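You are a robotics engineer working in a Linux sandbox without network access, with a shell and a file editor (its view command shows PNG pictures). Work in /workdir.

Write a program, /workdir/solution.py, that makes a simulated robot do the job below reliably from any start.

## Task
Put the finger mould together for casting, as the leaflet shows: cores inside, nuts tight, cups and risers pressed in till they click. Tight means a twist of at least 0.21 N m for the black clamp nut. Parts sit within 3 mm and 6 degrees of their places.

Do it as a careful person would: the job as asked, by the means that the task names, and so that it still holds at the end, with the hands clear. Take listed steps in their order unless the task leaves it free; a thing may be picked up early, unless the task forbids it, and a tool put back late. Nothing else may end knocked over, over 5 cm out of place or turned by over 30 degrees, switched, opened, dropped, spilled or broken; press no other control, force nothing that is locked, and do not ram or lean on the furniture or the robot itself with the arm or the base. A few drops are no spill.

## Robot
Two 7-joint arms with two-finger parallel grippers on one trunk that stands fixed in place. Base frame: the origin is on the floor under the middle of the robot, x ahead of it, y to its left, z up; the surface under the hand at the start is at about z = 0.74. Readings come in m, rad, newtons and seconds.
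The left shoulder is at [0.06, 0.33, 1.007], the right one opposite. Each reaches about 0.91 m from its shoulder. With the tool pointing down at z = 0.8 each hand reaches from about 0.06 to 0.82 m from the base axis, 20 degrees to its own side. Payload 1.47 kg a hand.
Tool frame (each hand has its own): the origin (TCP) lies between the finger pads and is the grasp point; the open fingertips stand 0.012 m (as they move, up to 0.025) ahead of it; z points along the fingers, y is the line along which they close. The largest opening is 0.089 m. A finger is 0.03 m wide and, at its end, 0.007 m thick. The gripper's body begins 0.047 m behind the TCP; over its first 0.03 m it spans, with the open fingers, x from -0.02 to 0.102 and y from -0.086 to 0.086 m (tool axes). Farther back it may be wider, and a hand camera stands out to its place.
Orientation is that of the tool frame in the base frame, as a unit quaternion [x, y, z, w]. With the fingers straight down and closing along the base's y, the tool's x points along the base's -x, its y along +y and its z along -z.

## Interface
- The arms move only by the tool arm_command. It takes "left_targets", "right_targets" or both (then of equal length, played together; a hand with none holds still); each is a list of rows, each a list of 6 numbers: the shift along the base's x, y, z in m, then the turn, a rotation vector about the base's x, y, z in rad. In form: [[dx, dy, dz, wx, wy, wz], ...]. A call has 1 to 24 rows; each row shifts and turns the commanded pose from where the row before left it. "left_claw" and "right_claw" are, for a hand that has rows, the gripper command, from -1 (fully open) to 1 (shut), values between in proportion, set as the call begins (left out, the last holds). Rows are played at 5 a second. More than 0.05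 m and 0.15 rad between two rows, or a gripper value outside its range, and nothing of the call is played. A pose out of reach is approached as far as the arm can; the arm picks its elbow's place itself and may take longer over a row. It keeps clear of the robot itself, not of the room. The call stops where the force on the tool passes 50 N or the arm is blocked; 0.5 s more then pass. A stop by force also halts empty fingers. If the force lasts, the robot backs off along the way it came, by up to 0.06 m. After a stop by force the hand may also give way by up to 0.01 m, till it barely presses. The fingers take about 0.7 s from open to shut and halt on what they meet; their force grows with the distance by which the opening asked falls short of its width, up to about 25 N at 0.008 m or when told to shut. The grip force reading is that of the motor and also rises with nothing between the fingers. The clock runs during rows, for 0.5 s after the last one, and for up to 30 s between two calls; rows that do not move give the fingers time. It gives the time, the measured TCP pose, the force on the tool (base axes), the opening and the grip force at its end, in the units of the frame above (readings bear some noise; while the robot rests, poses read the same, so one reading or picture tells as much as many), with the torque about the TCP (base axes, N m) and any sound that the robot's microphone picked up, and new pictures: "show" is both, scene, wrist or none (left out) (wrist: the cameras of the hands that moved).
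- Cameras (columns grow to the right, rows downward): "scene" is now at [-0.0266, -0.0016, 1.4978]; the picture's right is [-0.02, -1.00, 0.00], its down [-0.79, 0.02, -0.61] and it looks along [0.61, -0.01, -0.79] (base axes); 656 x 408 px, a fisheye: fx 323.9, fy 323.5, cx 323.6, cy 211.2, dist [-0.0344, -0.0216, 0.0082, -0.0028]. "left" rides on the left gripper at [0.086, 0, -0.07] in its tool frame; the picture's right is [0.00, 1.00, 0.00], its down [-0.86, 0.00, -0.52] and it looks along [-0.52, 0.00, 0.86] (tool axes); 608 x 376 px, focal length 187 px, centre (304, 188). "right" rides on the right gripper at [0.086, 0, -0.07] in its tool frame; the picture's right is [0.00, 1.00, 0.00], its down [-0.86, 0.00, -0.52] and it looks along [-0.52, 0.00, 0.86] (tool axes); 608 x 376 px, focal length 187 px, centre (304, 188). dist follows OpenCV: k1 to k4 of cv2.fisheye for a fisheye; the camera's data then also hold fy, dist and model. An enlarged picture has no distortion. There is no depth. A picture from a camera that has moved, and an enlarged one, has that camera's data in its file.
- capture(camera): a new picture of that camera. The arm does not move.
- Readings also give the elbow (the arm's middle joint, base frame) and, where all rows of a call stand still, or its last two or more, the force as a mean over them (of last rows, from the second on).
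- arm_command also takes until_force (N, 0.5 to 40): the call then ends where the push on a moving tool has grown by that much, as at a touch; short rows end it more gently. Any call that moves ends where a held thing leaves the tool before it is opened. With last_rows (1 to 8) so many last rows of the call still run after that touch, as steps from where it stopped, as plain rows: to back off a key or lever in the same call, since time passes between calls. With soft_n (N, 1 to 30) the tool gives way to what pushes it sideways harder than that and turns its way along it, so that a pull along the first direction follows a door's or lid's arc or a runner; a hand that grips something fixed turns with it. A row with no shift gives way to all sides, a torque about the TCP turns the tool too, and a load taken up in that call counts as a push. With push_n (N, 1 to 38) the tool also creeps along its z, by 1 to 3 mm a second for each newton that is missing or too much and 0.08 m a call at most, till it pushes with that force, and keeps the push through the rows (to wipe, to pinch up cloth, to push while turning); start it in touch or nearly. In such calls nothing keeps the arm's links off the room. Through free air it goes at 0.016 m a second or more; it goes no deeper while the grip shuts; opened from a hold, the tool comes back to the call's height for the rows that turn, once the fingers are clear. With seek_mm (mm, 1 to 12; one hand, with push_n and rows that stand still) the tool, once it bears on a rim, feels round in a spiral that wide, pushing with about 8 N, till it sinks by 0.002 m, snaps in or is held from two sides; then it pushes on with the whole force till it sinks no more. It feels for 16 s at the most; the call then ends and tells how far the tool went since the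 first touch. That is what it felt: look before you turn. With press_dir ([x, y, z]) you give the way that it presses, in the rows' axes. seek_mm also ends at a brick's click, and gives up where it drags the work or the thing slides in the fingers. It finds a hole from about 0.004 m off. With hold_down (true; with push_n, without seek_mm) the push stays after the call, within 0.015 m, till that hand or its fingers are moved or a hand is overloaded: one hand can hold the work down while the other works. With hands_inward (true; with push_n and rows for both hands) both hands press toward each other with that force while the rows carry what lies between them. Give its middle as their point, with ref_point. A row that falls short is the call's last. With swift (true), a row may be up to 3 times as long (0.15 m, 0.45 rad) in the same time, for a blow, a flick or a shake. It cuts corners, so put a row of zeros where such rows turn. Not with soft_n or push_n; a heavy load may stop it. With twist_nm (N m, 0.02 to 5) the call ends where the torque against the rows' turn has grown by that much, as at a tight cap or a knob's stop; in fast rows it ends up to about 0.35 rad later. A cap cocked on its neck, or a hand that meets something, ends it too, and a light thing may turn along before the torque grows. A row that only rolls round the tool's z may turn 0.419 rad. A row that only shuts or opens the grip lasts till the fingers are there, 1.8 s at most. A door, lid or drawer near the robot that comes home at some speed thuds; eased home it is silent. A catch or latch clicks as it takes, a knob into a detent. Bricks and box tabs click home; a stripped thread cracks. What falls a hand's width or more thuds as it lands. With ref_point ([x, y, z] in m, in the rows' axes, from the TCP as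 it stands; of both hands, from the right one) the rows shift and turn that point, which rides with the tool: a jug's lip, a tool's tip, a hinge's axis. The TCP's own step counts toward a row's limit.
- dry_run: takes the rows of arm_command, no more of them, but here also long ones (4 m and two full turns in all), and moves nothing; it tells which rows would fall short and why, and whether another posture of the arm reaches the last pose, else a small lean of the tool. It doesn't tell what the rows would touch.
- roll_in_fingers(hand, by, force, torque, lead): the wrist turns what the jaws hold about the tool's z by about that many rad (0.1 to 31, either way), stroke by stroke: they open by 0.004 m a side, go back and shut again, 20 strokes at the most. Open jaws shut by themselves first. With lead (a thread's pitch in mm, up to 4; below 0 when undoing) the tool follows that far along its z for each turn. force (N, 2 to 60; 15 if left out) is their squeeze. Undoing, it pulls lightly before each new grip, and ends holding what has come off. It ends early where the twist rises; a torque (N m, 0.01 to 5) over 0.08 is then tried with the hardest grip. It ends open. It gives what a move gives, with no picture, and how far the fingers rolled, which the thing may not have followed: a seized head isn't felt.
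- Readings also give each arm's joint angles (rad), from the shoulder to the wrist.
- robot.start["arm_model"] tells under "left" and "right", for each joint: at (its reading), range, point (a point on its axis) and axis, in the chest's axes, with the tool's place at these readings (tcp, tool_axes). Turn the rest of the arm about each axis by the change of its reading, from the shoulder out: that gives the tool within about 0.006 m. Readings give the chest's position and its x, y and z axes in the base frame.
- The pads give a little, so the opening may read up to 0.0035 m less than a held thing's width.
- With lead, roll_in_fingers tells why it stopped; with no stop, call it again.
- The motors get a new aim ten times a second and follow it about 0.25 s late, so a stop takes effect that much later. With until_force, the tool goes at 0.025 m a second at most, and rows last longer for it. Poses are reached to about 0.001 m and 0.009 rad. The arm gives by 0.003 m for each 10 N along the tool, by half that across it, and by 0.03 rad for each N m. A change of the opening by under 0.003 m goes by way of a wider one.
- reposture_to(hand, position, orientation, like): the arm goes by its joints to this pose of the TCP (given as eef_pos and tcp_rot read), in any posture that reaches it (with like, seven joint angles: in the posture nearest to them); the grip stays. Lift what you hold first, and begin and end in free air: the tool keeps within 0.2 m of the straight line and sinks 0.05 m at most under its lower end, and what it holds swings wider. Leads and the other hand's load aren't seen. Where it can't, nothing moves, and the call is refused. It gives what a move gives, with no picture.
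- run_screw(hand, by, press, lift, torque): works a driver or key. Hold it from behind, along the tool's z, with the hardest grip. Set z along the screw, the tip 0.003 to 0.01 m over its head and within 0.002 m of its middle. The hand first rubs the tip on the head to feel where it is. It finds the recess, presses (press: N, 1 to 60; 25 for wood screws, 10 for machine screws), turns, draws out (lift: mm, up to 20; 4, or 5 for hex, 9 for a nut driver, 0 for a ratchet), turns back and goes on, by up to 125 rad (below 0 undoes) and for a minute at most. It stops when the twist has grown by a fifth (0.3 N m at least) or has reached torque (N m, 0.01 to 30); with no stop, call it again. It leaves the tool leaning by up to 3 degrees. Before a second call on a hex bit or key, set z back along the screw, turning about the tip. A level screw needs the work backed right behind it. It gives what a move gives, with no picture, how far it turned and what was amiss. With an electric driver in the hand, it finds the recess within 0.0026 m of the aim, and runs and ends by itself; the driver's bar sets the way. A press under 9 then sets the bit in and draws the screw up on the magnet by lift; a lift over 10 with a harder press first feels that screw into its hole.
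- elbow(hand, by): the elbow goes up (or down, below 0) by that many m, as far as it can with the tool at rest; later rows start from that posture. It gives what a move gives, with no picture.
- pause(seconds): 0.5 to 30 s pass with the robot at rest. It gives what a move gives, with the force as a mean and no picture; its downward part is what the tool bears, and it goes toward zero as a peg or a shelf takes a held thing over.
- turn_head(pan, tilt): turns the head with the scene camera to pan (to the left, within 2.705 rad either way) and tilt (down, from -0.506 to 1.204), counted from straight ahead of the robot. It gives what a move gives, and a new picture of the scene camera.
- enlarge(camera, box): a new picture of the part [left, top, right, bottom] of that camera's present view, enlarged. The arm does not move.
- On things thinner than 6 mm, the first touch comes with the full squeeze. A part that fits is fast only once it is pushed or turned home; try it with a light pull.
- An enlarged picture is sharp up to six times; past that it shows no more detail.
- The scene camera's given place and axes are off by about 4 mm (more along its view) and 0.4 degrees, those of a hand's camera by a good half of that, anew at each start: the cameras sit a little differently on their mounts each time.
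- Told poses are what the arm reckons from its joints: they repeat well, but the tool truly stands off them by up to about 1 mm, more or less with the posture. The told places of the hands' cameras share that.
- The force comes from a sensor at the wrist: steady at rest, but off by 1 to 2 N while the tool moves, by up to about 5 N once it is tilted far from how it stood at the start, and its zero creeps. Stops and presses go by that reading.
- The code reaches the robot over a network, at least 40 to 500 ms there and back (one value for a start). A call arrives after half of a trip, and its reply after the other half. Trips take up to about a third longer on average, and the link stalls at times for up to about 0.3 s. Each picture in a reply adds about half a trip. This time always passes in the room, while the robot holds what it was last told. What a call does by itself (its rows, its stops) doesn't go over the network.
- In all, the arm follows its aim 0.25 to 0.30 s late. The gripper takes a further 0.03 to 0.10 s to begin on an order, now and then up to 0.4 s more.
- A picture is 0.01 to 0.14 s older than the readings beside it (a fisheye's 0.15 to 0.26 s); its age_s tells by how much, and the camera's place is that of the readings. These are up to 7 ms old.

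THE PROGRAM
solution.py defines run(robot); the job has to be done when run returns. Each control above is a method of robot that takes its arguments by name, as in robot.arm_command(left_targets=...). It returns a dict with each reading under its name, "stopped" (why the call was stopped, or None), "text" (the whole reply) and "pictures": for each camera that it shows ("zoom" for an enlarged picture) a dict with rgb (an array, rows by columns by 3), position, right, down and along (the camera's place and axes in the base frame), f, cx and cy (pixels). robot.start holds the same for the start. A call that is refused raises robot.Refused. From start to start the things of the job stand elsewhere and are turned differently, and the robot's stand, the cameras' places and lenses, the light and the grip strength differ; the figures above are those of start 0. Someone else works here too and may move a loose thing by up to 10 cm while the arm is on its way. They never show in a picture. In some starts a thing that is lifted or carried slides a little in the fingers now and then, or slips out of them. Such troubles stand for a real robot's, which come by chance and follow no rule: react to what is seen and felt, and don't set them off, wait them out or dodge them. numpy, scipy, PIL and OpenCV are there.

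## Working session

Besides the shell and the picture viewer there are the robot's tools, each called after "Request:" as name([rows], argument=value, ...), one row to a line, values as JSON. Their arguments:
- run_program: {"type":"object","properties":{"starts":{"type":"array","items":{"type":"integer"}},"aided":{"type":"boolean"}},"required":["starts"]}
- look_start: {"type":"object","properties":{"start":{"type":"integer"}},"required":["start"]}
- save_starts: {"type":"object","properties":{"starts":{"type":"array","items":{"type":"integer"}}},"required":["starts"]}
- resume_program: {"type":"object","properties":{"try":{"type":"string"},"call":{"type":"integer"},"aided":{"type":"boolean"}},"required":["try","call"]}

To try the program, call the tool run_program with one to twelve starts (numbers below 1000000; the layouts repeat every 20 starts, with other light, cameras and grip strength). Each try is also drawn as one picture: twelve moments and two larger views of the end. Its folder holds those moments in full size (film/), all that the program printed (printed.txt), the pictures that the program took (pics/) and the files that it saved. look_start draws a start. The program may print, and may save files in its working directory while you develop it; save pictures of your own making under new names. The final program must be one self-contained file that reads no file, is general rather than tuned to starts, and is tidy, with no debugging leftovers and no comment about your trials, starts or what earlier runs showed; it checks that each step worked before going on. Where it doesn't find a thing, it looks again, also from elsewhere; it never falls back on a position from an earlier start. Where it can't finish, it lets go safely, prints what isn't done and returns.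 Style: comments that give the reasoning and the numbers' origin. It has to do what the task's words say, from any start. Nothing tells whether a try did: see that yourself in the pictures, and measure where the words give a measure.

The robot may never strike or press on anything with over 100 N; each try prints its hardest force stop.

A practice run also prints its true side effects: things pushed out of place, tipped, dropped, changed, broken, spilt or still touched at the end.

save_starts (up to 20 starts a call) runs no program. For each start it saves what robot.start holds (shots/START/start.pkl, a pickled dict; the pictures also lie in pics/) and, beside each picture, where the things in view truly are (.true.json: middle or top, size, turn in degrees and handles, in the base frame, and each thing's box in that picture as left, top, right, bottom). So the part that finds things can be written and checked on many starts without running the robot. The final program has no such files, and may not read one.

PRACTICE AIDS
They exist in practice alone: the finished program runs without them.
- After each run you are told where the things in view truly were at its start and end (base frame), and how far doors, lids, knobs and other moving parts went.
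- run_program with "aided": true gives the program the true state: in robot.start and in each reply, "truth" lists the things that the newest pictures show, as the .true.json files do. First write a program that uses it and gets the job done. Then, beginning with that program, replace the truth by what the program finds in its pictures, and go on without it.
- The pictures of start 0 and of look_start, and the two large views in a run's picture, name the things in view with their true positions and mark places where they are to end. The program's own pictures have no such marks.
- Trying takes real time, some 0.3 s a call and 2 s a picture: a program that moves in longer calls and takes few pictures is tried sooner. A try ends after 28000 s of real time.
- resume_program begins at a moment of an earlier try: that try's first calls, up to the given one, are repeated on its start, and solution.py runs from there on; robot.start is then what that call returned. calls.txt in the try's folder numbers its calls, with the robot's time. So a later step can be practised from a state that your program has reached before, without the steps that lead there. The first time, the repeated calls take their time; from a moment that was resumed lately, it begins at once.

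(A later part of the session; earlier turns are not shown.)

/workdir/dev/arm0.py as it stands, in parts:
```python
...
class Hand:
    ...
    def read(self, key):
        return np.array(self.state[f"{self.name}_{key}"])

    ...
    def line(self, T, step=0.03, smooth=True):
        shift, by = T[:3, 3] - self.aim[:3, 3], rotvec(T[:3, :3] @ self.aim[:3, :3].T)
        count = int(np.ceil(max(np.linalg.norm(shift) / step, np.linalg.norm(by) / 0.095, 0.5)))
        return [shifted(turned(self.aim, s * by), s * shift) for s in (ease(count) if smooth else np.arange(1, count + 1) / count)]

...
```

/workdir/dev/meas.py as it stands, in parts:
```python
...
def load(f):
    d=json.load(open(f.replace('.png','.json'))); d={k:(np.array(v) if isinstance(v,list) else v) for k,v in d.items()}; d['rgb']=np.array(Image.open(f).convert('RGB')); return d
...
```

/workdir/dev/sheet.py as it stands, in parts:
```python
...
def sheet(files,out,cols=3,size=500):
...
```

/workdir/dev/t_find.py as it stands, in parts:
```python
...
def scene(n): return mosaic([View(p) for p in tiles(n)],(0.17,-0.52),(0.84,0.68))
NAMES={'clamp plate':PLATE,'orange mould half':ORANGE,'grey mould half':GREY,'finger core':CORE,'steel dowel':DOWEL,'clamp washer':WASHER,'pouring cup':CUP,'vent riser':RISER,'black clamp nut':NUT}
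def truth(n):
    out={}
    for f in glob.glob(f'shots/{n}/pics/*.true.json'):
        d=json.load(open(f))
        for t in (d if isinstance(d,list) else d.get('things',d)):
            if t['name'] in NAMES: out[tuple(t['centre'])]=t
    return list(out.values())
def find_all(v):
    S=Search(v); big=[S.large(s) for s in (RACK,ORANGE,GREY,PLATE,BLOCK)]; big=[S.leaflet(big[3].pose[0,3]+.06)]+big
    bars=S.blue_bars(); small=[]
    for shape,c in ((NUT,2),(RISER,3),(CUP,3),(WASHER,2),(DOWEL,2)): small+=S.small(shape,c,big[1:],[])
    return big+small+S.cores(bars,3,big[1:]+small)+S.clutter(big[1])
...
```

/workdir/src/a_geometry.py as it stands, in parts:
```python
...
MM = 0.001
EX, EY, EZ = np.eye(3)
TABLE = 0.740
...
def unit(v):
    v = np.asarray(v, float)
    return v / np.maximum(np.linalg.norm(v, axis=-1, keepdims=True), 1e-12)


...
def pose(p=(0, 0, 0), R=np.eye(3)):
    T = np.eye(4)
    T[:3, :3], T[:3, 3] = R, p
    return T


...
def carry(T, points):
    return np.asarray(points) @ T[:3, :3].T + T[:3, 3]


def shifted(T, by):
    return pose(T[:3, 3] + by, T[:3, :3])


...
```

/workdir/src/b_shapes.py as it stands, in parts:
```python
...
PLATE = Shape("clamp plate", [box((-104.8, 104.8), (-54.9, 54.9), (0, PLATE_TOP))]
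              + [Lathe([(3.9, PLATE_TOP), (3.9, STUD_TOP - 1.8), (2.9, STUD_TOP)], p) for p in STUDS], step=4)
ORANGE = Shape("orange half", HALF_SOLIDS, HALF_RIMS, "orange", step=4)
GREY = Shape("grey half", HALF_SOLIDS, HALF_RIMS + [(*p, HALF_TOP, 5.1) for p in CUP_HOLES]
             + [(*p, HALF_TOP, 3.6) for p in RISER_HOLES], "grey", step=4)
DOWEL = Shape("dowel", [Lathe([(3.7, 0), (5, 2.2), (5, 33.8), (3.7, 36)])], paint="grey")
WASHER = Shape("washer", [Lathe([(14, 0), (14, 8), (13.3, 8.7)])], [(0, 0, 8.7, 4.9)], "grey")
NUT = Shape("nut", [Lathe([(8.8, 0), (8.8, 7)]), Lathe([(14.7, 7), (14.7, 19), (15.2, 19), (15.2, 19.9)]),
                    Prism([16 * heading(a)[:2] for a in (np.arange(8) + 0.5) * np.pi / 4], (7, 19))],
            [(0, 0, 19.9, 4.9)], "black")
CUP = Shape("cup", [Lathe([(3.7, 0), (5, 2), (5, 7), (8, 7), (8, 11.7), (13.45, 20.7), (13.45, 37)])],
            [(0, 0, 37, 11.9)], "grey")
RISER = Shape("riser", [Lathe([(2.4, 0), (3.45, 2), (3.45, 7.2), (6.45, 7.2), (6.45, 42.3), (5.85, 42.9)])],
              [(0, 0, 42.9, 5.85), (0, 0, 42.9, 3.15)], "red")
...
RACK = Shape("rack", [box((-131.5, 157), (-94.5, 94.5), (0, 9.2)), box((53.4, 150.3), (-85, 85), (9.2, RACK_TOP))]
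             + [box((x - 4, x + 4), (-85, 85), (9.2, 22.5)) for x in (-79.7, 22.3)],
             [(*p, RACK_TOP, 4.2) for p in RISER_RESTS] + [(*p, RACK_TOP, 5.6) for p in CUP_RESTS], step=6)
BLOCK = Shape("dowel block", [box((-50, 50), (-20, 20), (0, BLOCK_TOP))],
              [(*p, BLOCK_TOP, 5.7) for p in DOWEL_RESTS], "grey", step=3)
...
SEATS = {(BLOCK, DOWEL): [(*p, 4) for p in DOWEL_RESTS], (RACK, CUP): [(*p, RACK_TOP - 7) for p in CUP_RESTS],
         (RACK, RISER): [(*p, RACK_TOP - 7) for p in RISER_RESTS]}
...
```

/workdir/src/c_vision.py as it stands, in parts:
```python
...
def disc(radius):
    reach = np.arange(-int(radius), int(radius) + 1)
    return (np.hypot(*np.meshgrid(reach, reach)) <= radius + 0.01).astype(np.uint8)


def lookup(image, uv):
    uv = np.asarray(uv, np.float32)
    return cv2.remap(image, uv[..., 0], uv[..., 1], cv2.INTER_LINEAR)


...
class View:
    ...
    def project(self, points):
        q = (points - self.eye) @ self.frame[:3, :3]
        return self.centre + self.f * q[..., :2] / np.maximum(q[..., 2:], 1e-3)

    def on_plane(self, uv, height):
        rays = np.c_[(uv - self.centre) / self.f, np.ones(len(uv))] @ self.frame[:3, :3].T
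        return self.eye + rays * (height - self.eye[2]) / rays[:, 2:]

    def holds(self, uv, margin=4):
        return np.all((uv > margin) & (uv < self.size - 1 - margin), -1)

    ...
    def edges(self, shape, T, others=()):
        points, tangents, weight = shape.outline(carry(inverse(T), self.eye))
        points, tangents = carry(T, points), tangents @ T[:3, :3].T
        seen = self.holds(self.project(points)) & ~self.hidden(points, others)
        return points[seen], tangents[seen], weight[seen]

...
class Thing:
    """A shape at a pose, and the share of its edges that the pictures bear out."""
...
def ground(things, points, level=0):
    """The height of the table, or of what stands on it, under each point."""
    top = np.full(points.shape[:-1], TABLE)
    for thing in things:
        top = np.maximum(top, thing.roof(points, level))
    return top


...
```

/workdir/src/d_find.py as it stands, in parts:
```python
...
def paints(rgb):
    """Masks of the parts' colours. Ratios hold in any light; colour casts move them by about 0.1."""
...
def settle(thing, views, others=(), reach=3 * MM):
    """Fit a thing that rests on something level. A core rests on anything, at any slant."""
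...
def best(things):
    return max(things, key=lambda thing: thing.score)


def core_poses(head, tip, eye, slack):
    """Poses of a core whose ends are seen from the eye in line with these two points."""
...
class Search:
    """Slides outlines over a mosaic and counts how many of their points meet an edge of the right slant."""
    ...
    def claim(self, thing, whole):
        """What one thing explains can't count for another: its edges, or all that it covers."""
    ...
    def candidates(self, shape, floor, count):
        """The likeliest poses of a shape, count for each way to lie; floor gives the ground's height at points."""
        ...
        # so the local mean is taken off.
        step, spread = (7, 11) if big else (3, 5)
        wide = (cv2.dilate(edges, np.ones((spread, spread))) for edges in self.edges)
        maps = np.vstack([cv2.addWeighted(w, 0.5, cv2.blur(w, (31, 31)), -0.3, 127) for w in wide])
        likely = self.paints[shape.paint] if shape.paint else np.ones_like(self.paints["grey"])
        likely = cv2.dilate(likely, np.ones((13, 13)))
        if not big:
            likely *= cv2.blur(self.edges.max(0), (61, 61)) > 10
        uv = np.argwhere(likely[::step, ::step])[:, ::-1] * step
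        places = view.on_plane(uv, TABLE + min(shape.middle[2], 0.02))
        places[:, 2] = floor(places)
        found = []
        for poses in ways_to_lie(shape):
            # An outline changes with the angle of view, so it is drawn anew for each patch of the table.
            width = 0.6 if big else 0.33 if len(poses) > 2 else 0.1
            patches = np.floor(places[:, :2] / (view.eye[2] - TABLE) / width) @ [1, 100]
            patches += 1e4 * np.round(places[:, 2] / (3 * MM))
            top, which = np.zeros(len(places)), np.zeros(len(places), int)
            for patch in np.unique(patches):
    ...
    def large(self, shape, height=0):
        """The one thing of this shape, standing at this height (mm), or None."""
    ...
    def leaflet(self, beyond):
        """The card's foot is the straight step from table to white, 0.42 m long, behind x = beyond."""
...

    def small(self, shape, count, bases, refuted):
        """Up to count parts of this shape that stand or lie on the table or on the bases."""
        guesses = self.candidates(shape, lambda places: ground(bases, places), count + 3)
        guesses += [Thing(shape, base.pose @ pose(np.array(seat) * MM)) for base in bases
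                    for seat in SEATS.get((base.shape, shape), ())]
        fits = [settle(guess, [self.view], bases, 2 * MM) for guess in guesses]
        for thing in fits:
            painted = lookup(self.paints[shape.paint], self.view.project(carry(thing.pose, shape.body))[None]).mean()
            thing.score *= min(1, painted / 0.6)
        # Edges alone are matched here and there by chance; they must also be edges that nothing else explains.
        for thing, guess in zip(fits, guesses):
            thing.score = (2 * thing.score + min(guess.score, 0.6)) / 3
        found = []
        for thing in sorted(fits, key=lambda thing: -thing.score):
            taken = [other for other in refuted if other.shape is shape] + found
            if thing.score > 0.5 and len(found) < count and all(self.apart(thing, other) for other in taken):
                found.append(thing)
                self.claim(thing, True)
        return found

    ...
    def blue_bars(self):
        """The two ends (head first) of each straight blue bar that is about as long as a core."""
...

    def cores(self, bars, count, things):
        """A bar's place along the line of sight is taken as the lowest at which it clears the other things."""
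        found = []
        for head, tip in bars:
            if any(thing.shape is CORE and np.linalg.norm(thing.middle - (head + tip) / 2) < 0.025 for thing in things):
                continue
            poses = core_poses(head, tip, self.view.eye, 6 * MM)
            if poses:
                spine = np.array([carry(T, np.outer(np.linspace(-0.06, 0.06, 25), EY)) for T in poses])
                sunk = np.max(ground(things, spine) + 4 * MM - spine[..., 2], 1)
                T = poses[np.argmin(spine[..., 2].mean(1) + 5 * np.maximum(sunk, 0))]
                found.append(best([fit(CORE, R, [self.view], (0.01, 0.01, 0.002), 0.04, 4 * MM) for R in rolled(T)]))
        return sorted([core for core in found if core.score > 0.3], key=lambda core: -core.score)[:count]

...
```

```bash
cd /workdir; cat > dev/t_cand.py <<'E'
exec(open('dev/t_find.py').read().split("if __name__")[0])
for n in map(int,sys.argv[1:]):
    v=scene(n); S=Search(v); big=[S.large(s) for s in (RACK,ORANGE,GREY,PLATE,BLOCK)]; leaf=S.leaflet(big[3].pose[0,3]+.06)
    bars=S.blue_bars(); small=[]
    for shape,c in ((NUT,2),(RISER,3)): small+=S.small(shape,c,big,[])
    out=[]
    for shape,c in ((CUP,3),(WASHER,2),(DOWEL,2)):
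        gs=S.candidates(shape,lambda p:ground(big,p),c+4)
        gs+=[Thing(shape,b.pose@pose(np.array(seat)*MM),-1) for b in big for seat in SEATS.get((b.shape,shape),())]
        for g in gs:
            f=settle(g,[v],big,.002)
            ms=[f]+[settle(Thing(shape,shifted(g.pose,d*.0015)),[v],big,.0015) for d in (EX,-EX,EY,-EY)]; m=best(ms)
            painted=lookup(S.paints[shape.paint],v.project(carry(m.pose,shape.body))[None]).mean()
            out.append((shape.name,m.pose,float(g.score),float(f.score),float(m.score),float(painted),m.middle))
    pickle.dump((out,[(b.shape.name,b.pose) for b in big],bars),open(f'dev/cand{n}.pkl','wb'))
E
export OMP_NUM_THREADS=1; time (python3 dev/t_cand.py 0 1 2 3 4 5 6 7 8 9 & python3 dev/t_cand.py 10 11 12 13 14 15 16 17 18 19; wait)
```

```text
real	4m38.531s
user	9m0.992s
sys	0m2.053s
```

```bash
cd /workdir; cat > dev/t_cand2.py <<'E'
exec(open('dev/t_find.py').read().split("if __name__")[0])
rows=[]
for n in range(20):
    out,big,bars=pickle.load(open(f'dev/cand{n}.pkl','rb')); tr=truth(n); B=dict(big)
    th=pickle.load(open(f'dev/found{n}.pkl','rb'))
    ref=[(t,B[NAMES[t['name']].name]) for t in tr if NAMES[t['name']] in (PLATE,ORANGE,GREY)]
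    off=np.mean([np.array(t['centre'][:2])-T[:2,3] for t,T in ref],0)
    for name,T,g,f,m,p,mid in out:
        tilt=np.degrees(np.arccos(np.clip(T[2,2],-1,1)))
        near=[t for t in tr if np.hypot(*(mid[:2]+off-t['centre'][:2]))<.009 and NAMES[t['name']].name==name and abs(t['tilt']-tilt)<15]
        rows.append((n,name,int(round(tilt/10)*10),g,f,m,p,bool(near),mid))
    for t in tr:
        if NAMES[t['name']] in (CUP,WASHER,DOWEL) and not any(r[0]==n and r[1]==NAMES[t['name']].name and r[7] and np.hypot(*(r[8][:2]+off-t['centre'][:2]))<.009 for r in rows): print('no cand',n,t['name'],t['tilt'],t['centre'])
    print(n,{s.name:sum(NAMES[t['name']] is s for t in tr) for s in (CUP,WASHER,DOWEL)},end='; ')
print()
pickle.dump(rows,open('dev/rows.pkl','wb'))
for key in sorted({(r[1],r[2]) for r in rows}):
    for lab in (True,False):
        A=np.array([r[3:7] for r in rows if (r[1],r[2])==key and r[7]==lab and r[3]>0])
        if len(A): print(key,lab,len(A),[np.percentile(A[:,k],[0,10,50] if lab else [50,90,100]).round(2).tolist() for k in range(4)])
E
python3 dev/t_cand2.py
```

```text
0 {'cup': 3, 'washer': 2, 'dowel': 2}; 1 {'cup': 3, 'washer': 2, 'dowel': 2}; 2 {'cup': 3, 'washer': 2, 'dowel': 2}; 3 {'cup': 3, 'washer': 2, 'dowel': 2}; 4 {'cup': 3, 'washer': 2, 'dowel': 2}; 5 {'cup': 3, 'washer': 2, 'dowel': 2}; 6 {'cup': 3, 'washer': 2, 'dowel': 2}; 7 {'cup': 3, 'washer': 2, 'dowel': 2}; 8 {'cup': 3, 'washer': 2, 'dowel': 2}; 9 {'cup': 3, 'washer': 2, 'dowel': 1}; 10 {'cup': 3, 'washer': 2, 'dowel': 2}; 11 {'cup': 3, 'washer': 2, 'dowel': 1}; no cand 12 clamp washer 0 [0.46, -0.268, 0.744]
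no cand 12 pouring cup 0 [0.323, -0.27, 0.758]
no cand 12 pouring cup 0 [0.527, -0.246, 0.758]
12 {'cup': 3, 'washer': 2, 'dowel': 2}; 13 {'cup': 3, 'washer': 2, 'dowel': 2}; 14 {'cup': 3, 'washer': 2, 'dowel': 2}; 15 {'cup': 3, 'washer': 2, 'dowel': 2}; 16 {'cup': 3, 'washer': 2, 'dowel': 2}; 17 {'cup': 3, 'washer': 2, 'dowel': 2}; 18 {'cup': 3, 'washer': 2, 'dowel': 2}; 19 {'cup': 3, 'washer': 2, 'dowel': 2}; 
('cup', 0) True 51 [[0.48, 0.63, 0.69], [0.55, 0.58, 0.9], [0.57, 0.87, 0.91], [0.88, 0.95, 1.0]]
('cup', 0) False 74 [[0.46, 0.64, 0.72], [0.42, 0.66, 0.9], [0.47, 0.71, 0.9], [0.9, 0.99, 1.0]]
('cup', 70) True 7 [[0.49, 0.55, 0.68], [0.67, 0.73, 0.84], [0.68, 0.73, 0.84], [0.98, 0.99, 1.0]]
('cup', 70) False 133 [[0.51, 0.59, 0.65], [0.55, 0.67, 0.88], [0.57, 0.68, 0.88], [0.98, 1.0, 1.0]]
('cup', 180) False 15 [[0.4, 0.45, 0.52], [0.37, 0.45, 0.46], [0.39, 0.46, 0.49], [0.5, 1.0, 1.0]]
('dowel', 0) True 36 [[0.53, 0.65, 0.7], [0.6, 0.75, 0.84], [0.6, 0.76, 0.84], [0.75, 0.92, 1.0]]
('dowel', 0) False 84 [[0.47, 0.51, 0.69], [0.49, 0.71, 0.83], [0.65, 0.73, 0.83], [0.31, 1.0, 1.0]]
('dowel', 90) True 1 [[0.6, 0.6, 0.6], [0.7, 0.7, 0.7], [0.91, 0.91, 0.91], [0.8, 0.8, 0.8]]
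('dowel', 90) False 119 [[0.56, 0.62, 0.68], [0.65, 0.77, 0.89], [0.71, 0.82, 0.9], [0.9, 1.0, 1.0]]
('washer', 0) True 39 [[0.39, 0.61, 0.69], [0.49, 0.64, 0.75], [0.49, 0.64, 0.76], [0.48, 0.85, 0.9]]
('washer', 0) False 81 [[0.44, 0.51, 0.66], [0.46, 0.62, 0.83], [0.49, 0.63, 0.85], [1.0, 1.0, 1.0]]
```

```bash
cd /workdir; cat > dev/t_cand3.py <<'E'
import pickle,numpy as np
rows=pickle.load(open('dev/rows.pkl','rb'))
eye=np.array([-.01,0,1.49])
def seen(m): return (eye+(m-eye)*(.74-eye[2])/(m[2]-eye[2]))[:2]
R={'cup':.017,'washer':.014,'dowel':.007}
def run(wg,pl,pu,verbose=False,pw=0):
    bad=0; margin=[]
    for n in range(20):
        rs=[r for r in rows if r[0]==n]
        def sc(r):
            g=r[3] if r[3]>0 else .55
            return (wg*min(g,.7)+(1-wg)*r[5])*min(1,r[6]/.6)-(pl if 30<r[2]<150 else pu if r[2]>150 else 0)+(pw if r[1]=='washer' else 0)
        got=[]; rest=[]
        for r in sorted(rs,key=lambda r:-sc(r)):
            if all(np.linalg.norm(seen(r[8])-seen(o[8]))>.75*(R[r[1]]+R[o[1]]) for o in got):
                if sum(o[1]==r[1] for o in got)<{'cup':3,'washer':2,'dowel':2}[r[1]]: got.append(r)
                else: rest.append(r)
        f=[r for r in got if not r[7]]; bad+=len(f)
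        if verbose: print(n,'min true %.2f'%min(sc(r) for r in got if r[7]),'next',[(r[1],r[2],round(sc(r),2)) for r in rest[:2]],[(r[1],r[2],round(sc(r),2),r[8].round(3).tolist()) for r in f])
    return bad
for wg in (.3,.5,.7):
    print(wg,[run(wg,pl,.1) for pl in (0,.04,.08,.12)])
run(.55,.08,.1,True)
E
python3 dev/t_cand3.py
```

```text
0.3 [14, 10, 8, 8]
0.5 [12, 8, 8, 8]
0.7 [10, 7, 7, 7]
0 min true 0.62 next [('dowel', 90, 0.64), ('dowel', 0, 0.58)] []
1 min true 0.69 next [('dowel', 0, 0.59), ('dowel', 90, 0.57)] []
2 min true 0.74 next [('dowel', 90, 0.57), ('cup', 70, 0.5)] []
3 min true 0.70 next [('dowel', 90, 0.61), ('dowel', 90, 0.58)] [('cup', 70, 0.57, [0.171, -0.473, 0.752])]
4 min true 0.75 next [('dowel', 0, 0.63), ('dowel', 90, 0.63)] []
5 min true 0.68 next [('dowel', 90, 0.58), ('dowel', 0, 0.54)] []
6 min true 0.72 next [('dowel', 90, 0.6), ('dowel', 90, 0.57)] []
7 min true 0.64 next [('dowel', 90, 0.57), ('dowel', 90, 0.5)] []
8 min true 0.63 next [('dowel', 90, 0.58), ('cup', 70, 0.45)] []
9 min true 0.51 next [('cup', 70, 0.6), ('dowel', 90, 0.57)] [('dowel', 0, 0.68, [0.24, -0.046, 0.758])]
10 min true 0.39 next [('dowel', 90, 0.62), ('dowel', 90, 0.54)] [('cup', 0, 0.73, [0.624, -0.23, 0.759])]
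11 min true 0.73 next [('dowel', 90, 0.55), ('dowel', 90, 0.51)] [('dowel', 0, 0.72, [0.275, 0.132, 0.758])]
12 min true 0.65 next [('dowel', 90, 0.6), ('dowel', 90, 0.56)] [('cup', 0, 0.78, [0.32, -0.268, 0.758]), ('washer', 0, 0.74, [0.454, -0.267, 0.744]), ('cup', 0, 0.72, [0.52, -0.245, 0.758])]
13 min true 0.66 next [('dowel', 90, 0.59), ('dowel', 90, 0.56)] []
14 min true 0.69 next [('dowel', 90, 0.59), ('dowel', 0, 0.58)] []
15 min true 0.69 next [('dowel', 90, 0.59), ('dowel', 90, 0.56)] []
16 min true 0.67 next [('dowel', 90, 0.61), ('dowel', 0, 0.6)] []
17 min true 0.72 next [('dowel', 0, 0.61), ('dowel', 90, 0.59)] [('cup', 70, 0.59, [0.17, -0.473, 0.752])]
18 min true 0.60 next [('dowel', 0, 0.6), ('cup', 70, 0.56)] []
19 min true 0.60 next [('dowel', 90, 0.6), ('dowel', 90, 0.58)] []
```

```bash
cd /workdir; cat > dev/t_bar.py <<'E'
exec(open('dev/t_find.py').read().split("if __name__")[0])
ims=[]
for n in map(int,sys.argv[1:]):
    v=scene(n); S=Search.__new__(Search); S.view=v; S.paints=paints(v.rgb); S.edges=np.zeros((1,*v.rgb.shape[:2]),np.uint8)
    bars=S.blue_bars(); im=v.rgb.copy(); im[S.paints['blue']>0]=im[S.paints['blue']>0]//2+np.array([0,127,0],np.uint8)
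    for a,b in bars:
        u=v.project(np.array([a,b])).astype(int); cv2.line(im,tuple(u[0].tolist()),tuple(u[1].tolist()),(255,0,0),2); cv2.circle(im,tuple(u[0].tolist()),8,(255,0,0),2)
    print(n,[(round(np.linalg.norm(a-b)*1000),len(core_poses(a,b,v.eye,.006))) for a,b in bars])
    U=v.project(np.array([t['centre'] for t in truth(n) if 'core' in t['name']])); lo=np.maximum(U.min(0)-170,0).astype(int); hi=(U.max(0)+170).astype(int)
    ims.append(im[lo[1]:hi[1],lo[0]:hi[0]])
sheet(ims,'pics/a.png',3,600)
E
python3 dev/t_bar.py 0 6 8
```

```text
0 [(143, 164), (131, 151), (65, 27), (43, 60)]
6 [(157, 301), (132, 397), (127, 220), (120, 111), (48, 67)]
8 [(134, 321), (128, 480), (102, 104), (39, 39)]
```

View /workdir/pics/a.png

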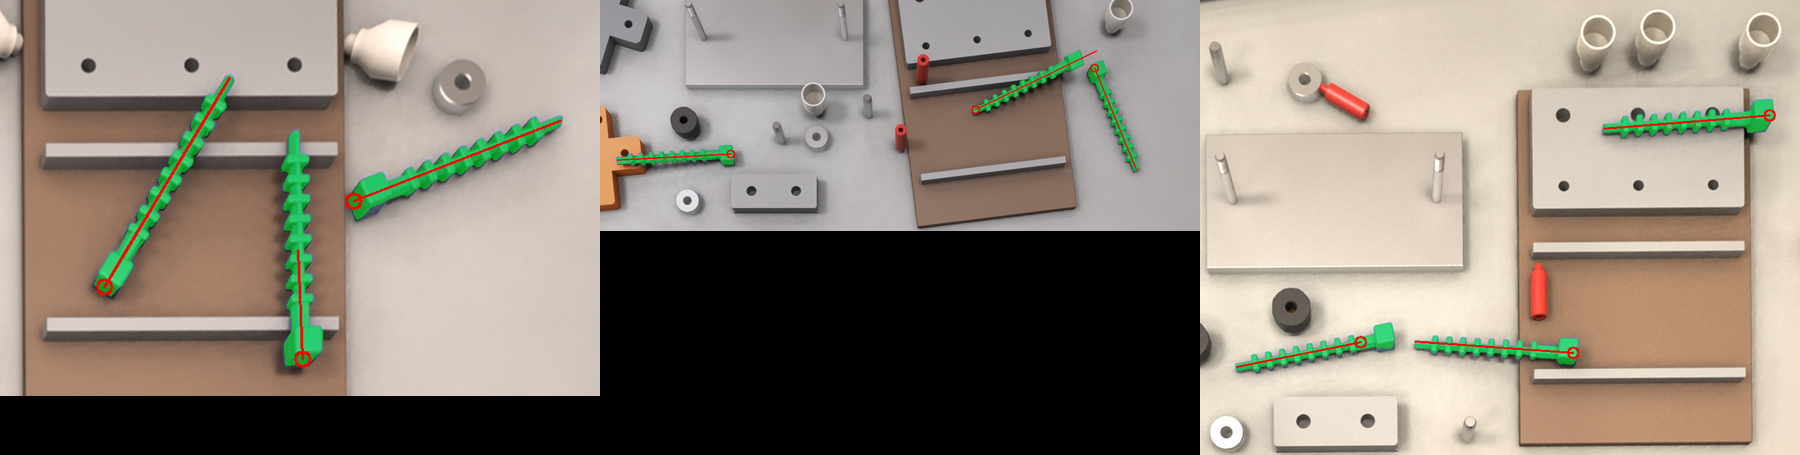

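```bash
cd /workdir; python3 - <<'E'
import re
s=open('src/d_find.py').read()
a=s.index('    def small(self'); b=s.index('    def cores(self')
new='''    def small(self, wanted, bases, refuted):
        """Parts on the table or on the bases; wanted tells how many of each shape. Like ones compete for a place."""
        view, fits = self.view, []
        for shape, count in wanted.items():
            guesses = self.candidates(shape, lambda places: ground(bases, places), count + 4) if count else []
            guesses += [Thing(shape, base.pose @ pose(np.array(seat) * MM), 0.55) for base in bases
                        for seat in SEATS.get((base.shape, shape), ())]
            for guess in guesses:
                thing = settle(guess, [view], bases, 2 * MM)
                # A rim has two edges, and a fit may lock on the wrong one: it is begun from all sides.
                for side in (EX, -EX, EY, -EY) if thing.score < 0.8 else ():
                    again = settle(Thing(shape, shifted(guess.pose, 1.5 * MM * side)), [view], bases, 1.5 * MM)
                    thing = best([thing, again])
                body = view.project(carry(thing.pose, shape.body))[None]
                painted = lookup(self.paints[shape.paint] | self.paints["blue"], body).mean()
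                # Any two parallel edges look like a lying part, so that takes more evidence than a standing one.
                thing.score = (thing.score + min(guess.score, 0.7)) / 2 * min(1, painted / 0.6)
                thing.score -= 0.08 * (thing.pose[2, 2] < 0.9)
                fits.append(thing)
        found = []
        for thing in sorted(fits, key=lambda thing: -thing.score):
            alike = [other for other in found if other.shape is thing.shape]
            taken = found + [other for other in refuted if other.shape is thing.shape]
            if thing.score > 0.42 and len(alike) < wanted[thing.shape] and all(self.apart(thing, other) for other in taken):
                found.append(thing)
                self.claim(thing, True)
        return found

    def apart(self, a, b):
        """Whether two small things show at different places of the picture."""
        seen = self.view.on_plane(self.view.project(np.array([a.middle, b.middle])), TABLE)
        return np.linalg.norm(seen[0] - seen[1]) > 0.8 * (a.shape.high[0] + b.shape.high[0])

    def blue_bars(self):
        """The two ends (head first) of each straight blue bar. Bars that touch are told apart by their lines."""
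        blue = self.paints["blue"]
        self.edges[:, cv2.dilate(blue, disc(3)) > 0] = 0
        thin = np.uint8(blue > cv2.dilate(cv2.erode(blue, np.ones((55, 55))), np.ones((95, 95))))[::2, ::2]
        count, patches = cv2.connectedComponents(cv2.dilate(thin, disc(1)))
        bars, chance = [], np.random.default_rng(0)
        for patch in np.flatnonzero(np.bincount(patches[thin > 0], minlength=count) > 300):
            points = self.view.on_plane(2.0 * np.argwhere((patches == patch) & (thin > 0))[:, ::-1], TABLE + 0.015)
            while len(points) > 300 and len(bars) < 8:
                a, b = points[chance.integers(len(points), size=(2, 400))]
                aside = np.cross(points[::max(1, len(points) // 800)] - a[:, None], unit(b - a + 1e-9)[:, None])[..., 2]
                k = np.argmax(np.sum(np.abs(aside) < 0.006, 1))
                middle, way = a[k], unit(b[k] - a[k])
                for _ in range(3):
                    own = np.abs(np.cross(points - middle, way)[:, 2]) < 0.014
                    middle = points[own].mean(0)
                    way = np.linalg.svd(points[own] - middle, full_matrices=False)[2][0]
                along = (points[own] - middle) @ way
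                if np.sum(along < along.min() + 0.02) < np.sum(along > along.max() - 0.02):
                    along, way = -along, -way
                bars.append((middle + way * (along.min() + 3 * MM), middle + way * (along.max() - MM)))
                points = points[~own]
        return bars

'''
s=s[:a]+new+s[b:]
s=s.replace('''        uv = np.argwhere(likely[::step, ::step])[:, ::-1] * step
''','''        uv = np.argwhere(likely[::step, ::step])[:, ::-1] * step
        uv = uv[view.holds(uv, 35)]
''')
open('src/d_find.py','w').write(s)
t=open('dev/t_find.py').read()
t=t.replace("for shape,c in ((NUT,2),(RISER,3),(CUP,3),(WASHER,2),(DOWEL,2)): small+=S.small(shape,c,big[1:],[])","for w in ({NUT:2,RISER:3},{CUP:3,WASHER:2,DOWEL:2}): small+=S.small(w,big[1:],[])")
open('dev/t_find.py','w').write(t)
E
export OMP_NUM_THREADS=1; (python3 dev/t_find.py 0 1 2 3 4 5 6 7 8 9 > /tmp/f1.txt 2>&1 & python3 dev/t_find.py 10 11 12 13 14 15 16 17 18 19 > /tmp/f2.txt 2>&1; wait); cat /tmp/f1.txt /tmp/f2.txt | sed "s/'//g; s/min.*}//"
```

```text
0 26s n=22 off [ 4.  5. -0.]  []
1 31s n=23 off [-2.  5. -0.]  [core[-1, 1, 1] tilt 91/1 s0.64]
2 29s n=22 off [ 5. -2. -0.]  []
3 35s n=22 off [-2. -9. -0.]  [core[-7, 0, 11] tilt 3/10 s0.79]
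4 39s n=23 off [-1.  4. -0.]  []
5 37s n=22 off [-3. -2. -0.]  [core[2, -1, 3] tilt 178/0 s0.79]
6 39s n=24 off [ 7. -4. -0.]  [core[-1, 0, 3] tilt 173/26 s0.58]
7 36s n=22 off [ 3. -4. -0.]  []
8 35s n=22 off [ 7.  0. -0.]  []
9 37s n=22 off [ 1.  0. -0.]  []
10 23s n=23 off [-2. -6. -0.]  [cup[-8, 3, 9] tilt 0/0 s0.72]
11 32s n=22 off [ 1.  0. -0.]  [core[-7, 6, 10] tilt 6/8 s0.80]
12 33s n=22 off [ 6.  2. -0.]  [core[2, 0, 3] tilt 179/0 s0.76]
13 35s n=23 off [-1.  8. -0.]  [core[-9, 6, 14] tilt 4/0 s0.65]
14 40s n=23 off [ 4. -7. -0.]  []
15 37s n=23 off [-0. -1. -0.]  [core[-5, 3, 6] tilt 6/8 s0.79]
16 40s n=23 off [-4. -1. -0.]  []
17 35s n=24 off [-1.  3. -0.]  []
18 37s n=22 off [-8. -1. -0.]  []
19 36s n=24 off [-0. -2. -0.]  [core[-5, 2, 8] tilt 4/6 s0.84, core[0, 0, 5] tilt 172/8 s0.81]
```

```bash
cd /workdir
cat dev/x7.py | cut -c1-220; python3 - <<'E'
import pickle,numpy as np
s=pickle.load(open('shots/0/start.pkl','rb')); print(s.keys()); 
for h in ('left','right'): print([j['range'] for j in s['arm_model'][h]['joints']] if 'joints' in s['arm_model'][h] else s['arm_model'][h])
print({k:(v if k!='rgb' else 0) for k,v in s['pictures']['scene'].items()})
E
```

```text
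def level(T,z): return flat(T[0,3],T[1,3],.74,yaw_of(T))
def half(L,shape,T,M,z,under,uz):
    G=grip((-85,0,2),38,turn(EZ*np.pi)@DOWN); pick(L,shape,T,G,38,12); over=66-z
    L.travel(shifted(at(M,0,0,z)@G,[-.14,0,(over+12)*MM]),.86); M=level(see(L,under,at(M,0,0,uz),others=[(shape,L.pose@inverse(G))]),0)
    goal=at(M,0,0,z); L.go(shifted(goal@G,EZ*(over+8)*MM)); G=in_hand(L,shape,G)
    seat(L,goal@G,over); release(L,38,10); return level(see(L,shape,goal,loose=.003,swing=.02),0)
def peg(h,shape,P,G,width,M,hole,top,entry,under,uz,yaw=0,slack=12,**k):
    pick(h,shape,flat(*P,.74,yaw),G,width,slack,.87)
    goal=at(M,*hole,top)@flat(0,0,0,np.pi/2)
    h.travel(shifted(goal@G,EZ*(entry+6)*MM),.87); G=in_hand(h,shape,G)
    M=level(see(h,under,at(M,0,0,uz),others=[(shape,h.pose@inverse(G))]),0); goal=at(M,*hole,top)@flat(0,0,0,np.pi/2)
    seat(h,goal@G,entry,**k); return M,goal,G
def run(robot):
    L,R=hands(robot); park(R); M=flat(.525,.006,.74,-np.pi/2)
    M=half(L,ORANGE,flat(.381,.246,.74,np.radians(-97)),M,10,PLATE,0)
    for P,hole in (((.415,.109),DOWEL_HOLES[0]),((.316,.081),DOWEL_HOLES[1])):
        M,goal,G=peg(L,DOWEL,P,grip((0,0,21),10),10,M,hole,10,16,ORANGE,10); release(L,10,10,.04)
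    park(L)
    for (P,yaw,pitch),x in zip((((.418,-.299,.7655),-88,0),((.456,-.224,.765),-121,7),((.481,-.402,.7465),-158,-1)),(0,-34,34)):
        T=flat(*P,np.radians(yaw))@pose(R=turn(EX*np.radians(pitch)))
        G=grip((0,-62,2.5),16,turn(EZ*np.pi/2)@DOWN); G=min((G,G@flat(0,0,0,np.pi)),key=lambda g:-g[1,0])
        pick(R,CORE,T,G,16,8,.87,loose=(.01,.01,.003),swing=.1)
        goal=at(M,x,-9.3,26); R.travel(shifted(goal@G,EZ*15*MM),.88); G=in_hand(R,CORE,G)
        M=level(see(R,ORANGE,at(M,0,0,10),others=[(CORE,R.pose@inverse(G))]),0); goal=at(M,x,-9.3,26)
        R.go(shifted(goal@G,EZ*8*MM)); lower(R,goal@G,[(-.5,1)],5); release(R,16,6,.05); see(R,CORE,goal,loose=.003,swing=.05,others=[(ORANGE,at(M,0,0,10))])
    park(R)
    M=half(L,GREY,flat(.551,.273,.74,np.radians(-96)),M,26,ORANGE,10)
    M,goal,G=peg(L,WASHER,(.428,-.046),grip((0,0,1.5),28),28,M,STUDS[0],42,24,GREY,26); release(L,28,10,.05)
    print('M',show(M)); print(where(L,'nut',(.41,.07)))
dict_keys(['stopped', 'text', 'time_s', 'left_eef_pos', 'left_tcp_rot', 'left_contact_force', 'left_moment', 'left_opening', 'left_gripper_force', 'left_joint angles', 'left_elbow', 'right_eef_pos', 'right_tcp_rot', 'right_contact_force', 'right_moment', 'right_opening', 'right_gripper_force', 'right_joint angles', 'right_elbow', 'chest position', 'chest axes', 'head pan, tilt', 'pictures', 'arm_model'])
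{'at': [0.68399, -0.28397, -0.25587, 2.13785, -0.07383, 1.27968, -2.68292], 'range': [[-3.05433, 3.05433], [-2.02458, 2.05949], [-3.05433, 3.05433], [-0.05236, 3.15905], [-3.05433, 3.05433], [-1.65806, 3.10669], [-3.05433, 3.05433]], 'point': [[0.06, 0.33, 0.0], [0.06, 0.33, 0.0], [-0.0036, 0.3819, 0.2813], [0.0426, 0.3614, 0.2955], [0.3591, 0.2112, 0.2712], [0.3591, 0.2112, 0.2712], [0.4272, 0.1775, 0.1742]], 'axis': [[0.0, 0.0, -1.0], [0.6319, 0.7751, 0.0], [0.2171, -0.177, -0.96], [0.423, 0.9033, -0.0709], [-0.8586, 0.4246, 0.2871], [0.4432, 0.8964, -0.0002], [0.0001, 0.0002, 1.0]], 'slides': [False, False, False, False, False, False, False], 'tcp': [0.4272, 0.1775, 0.0244], 'tool_axes': [[-1.0, 0.0005, 0.0001], [0.0005, 1.0, -0.0002], [-0.0001, -0.0002, -1.0]]}
{'at': [1.35839, -0.39549, -1.05243, 2.1691, -0.36739, 1.20009, -2.66233], 'range': [[-3.05433, 3.05433], [-2.02458, 2.05949], [-3.05433, 3.05433], [-0.05236, 3.15905], [-3.05433, 3.05433], [-1.65806, 3.10669], [-3.05433, 3.05433]], 'point': [[0.06, -0.33, 0.0], [0.06, -0.33, 0.0], [0.0362, -0.4404, 0.2704], [0.0858, -0.4265, 0.2804], [0.4052, -0.2918, 0.2238], [0.4052, -0.2918, 0.2238], [0.4726, -0.2567, 0.1269]], 'axis': [[0.0, 0.0, 1.0], [-0.9775, 0.2108, 0.0], [-0.0812, -0.3767, 0.9228], [-0.3154, 0.888, 0.3347], [0.827, 0.4302, -0.362], [-0.4615, 0.8872, -0.0001], [0.0003, 0.0001, -1.0]], 'slides': [False, False, False, False, False, False, False], 'tcp': [0.4726, -0.2567, -0.0229], 'tool_axes': [[-1.0, -0.0005, -0.0003], [-0.0005, 1.0, 0.0001], [0.0003, 0.0001, -1.0]]}
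{'position': array([-0.0266, -0.0016,  1.4978]), 'right': array([-0.0209, -0.9998,  0.    ]), 'down': array([-0.793 ,  0.0166, -0.609 ]), 'along': array([ 0.6089, -0.0127, -0.7932]), 'f': 323.9, 'cx': 323.6, 'cy': 211.2, 'fy': 323.5, 'dist': array([-0.0344, -0.0216,  0.0082, -0.0028]), 'model': 'fisheye', 'age_s': 0.188, 'rgb': 0}
```

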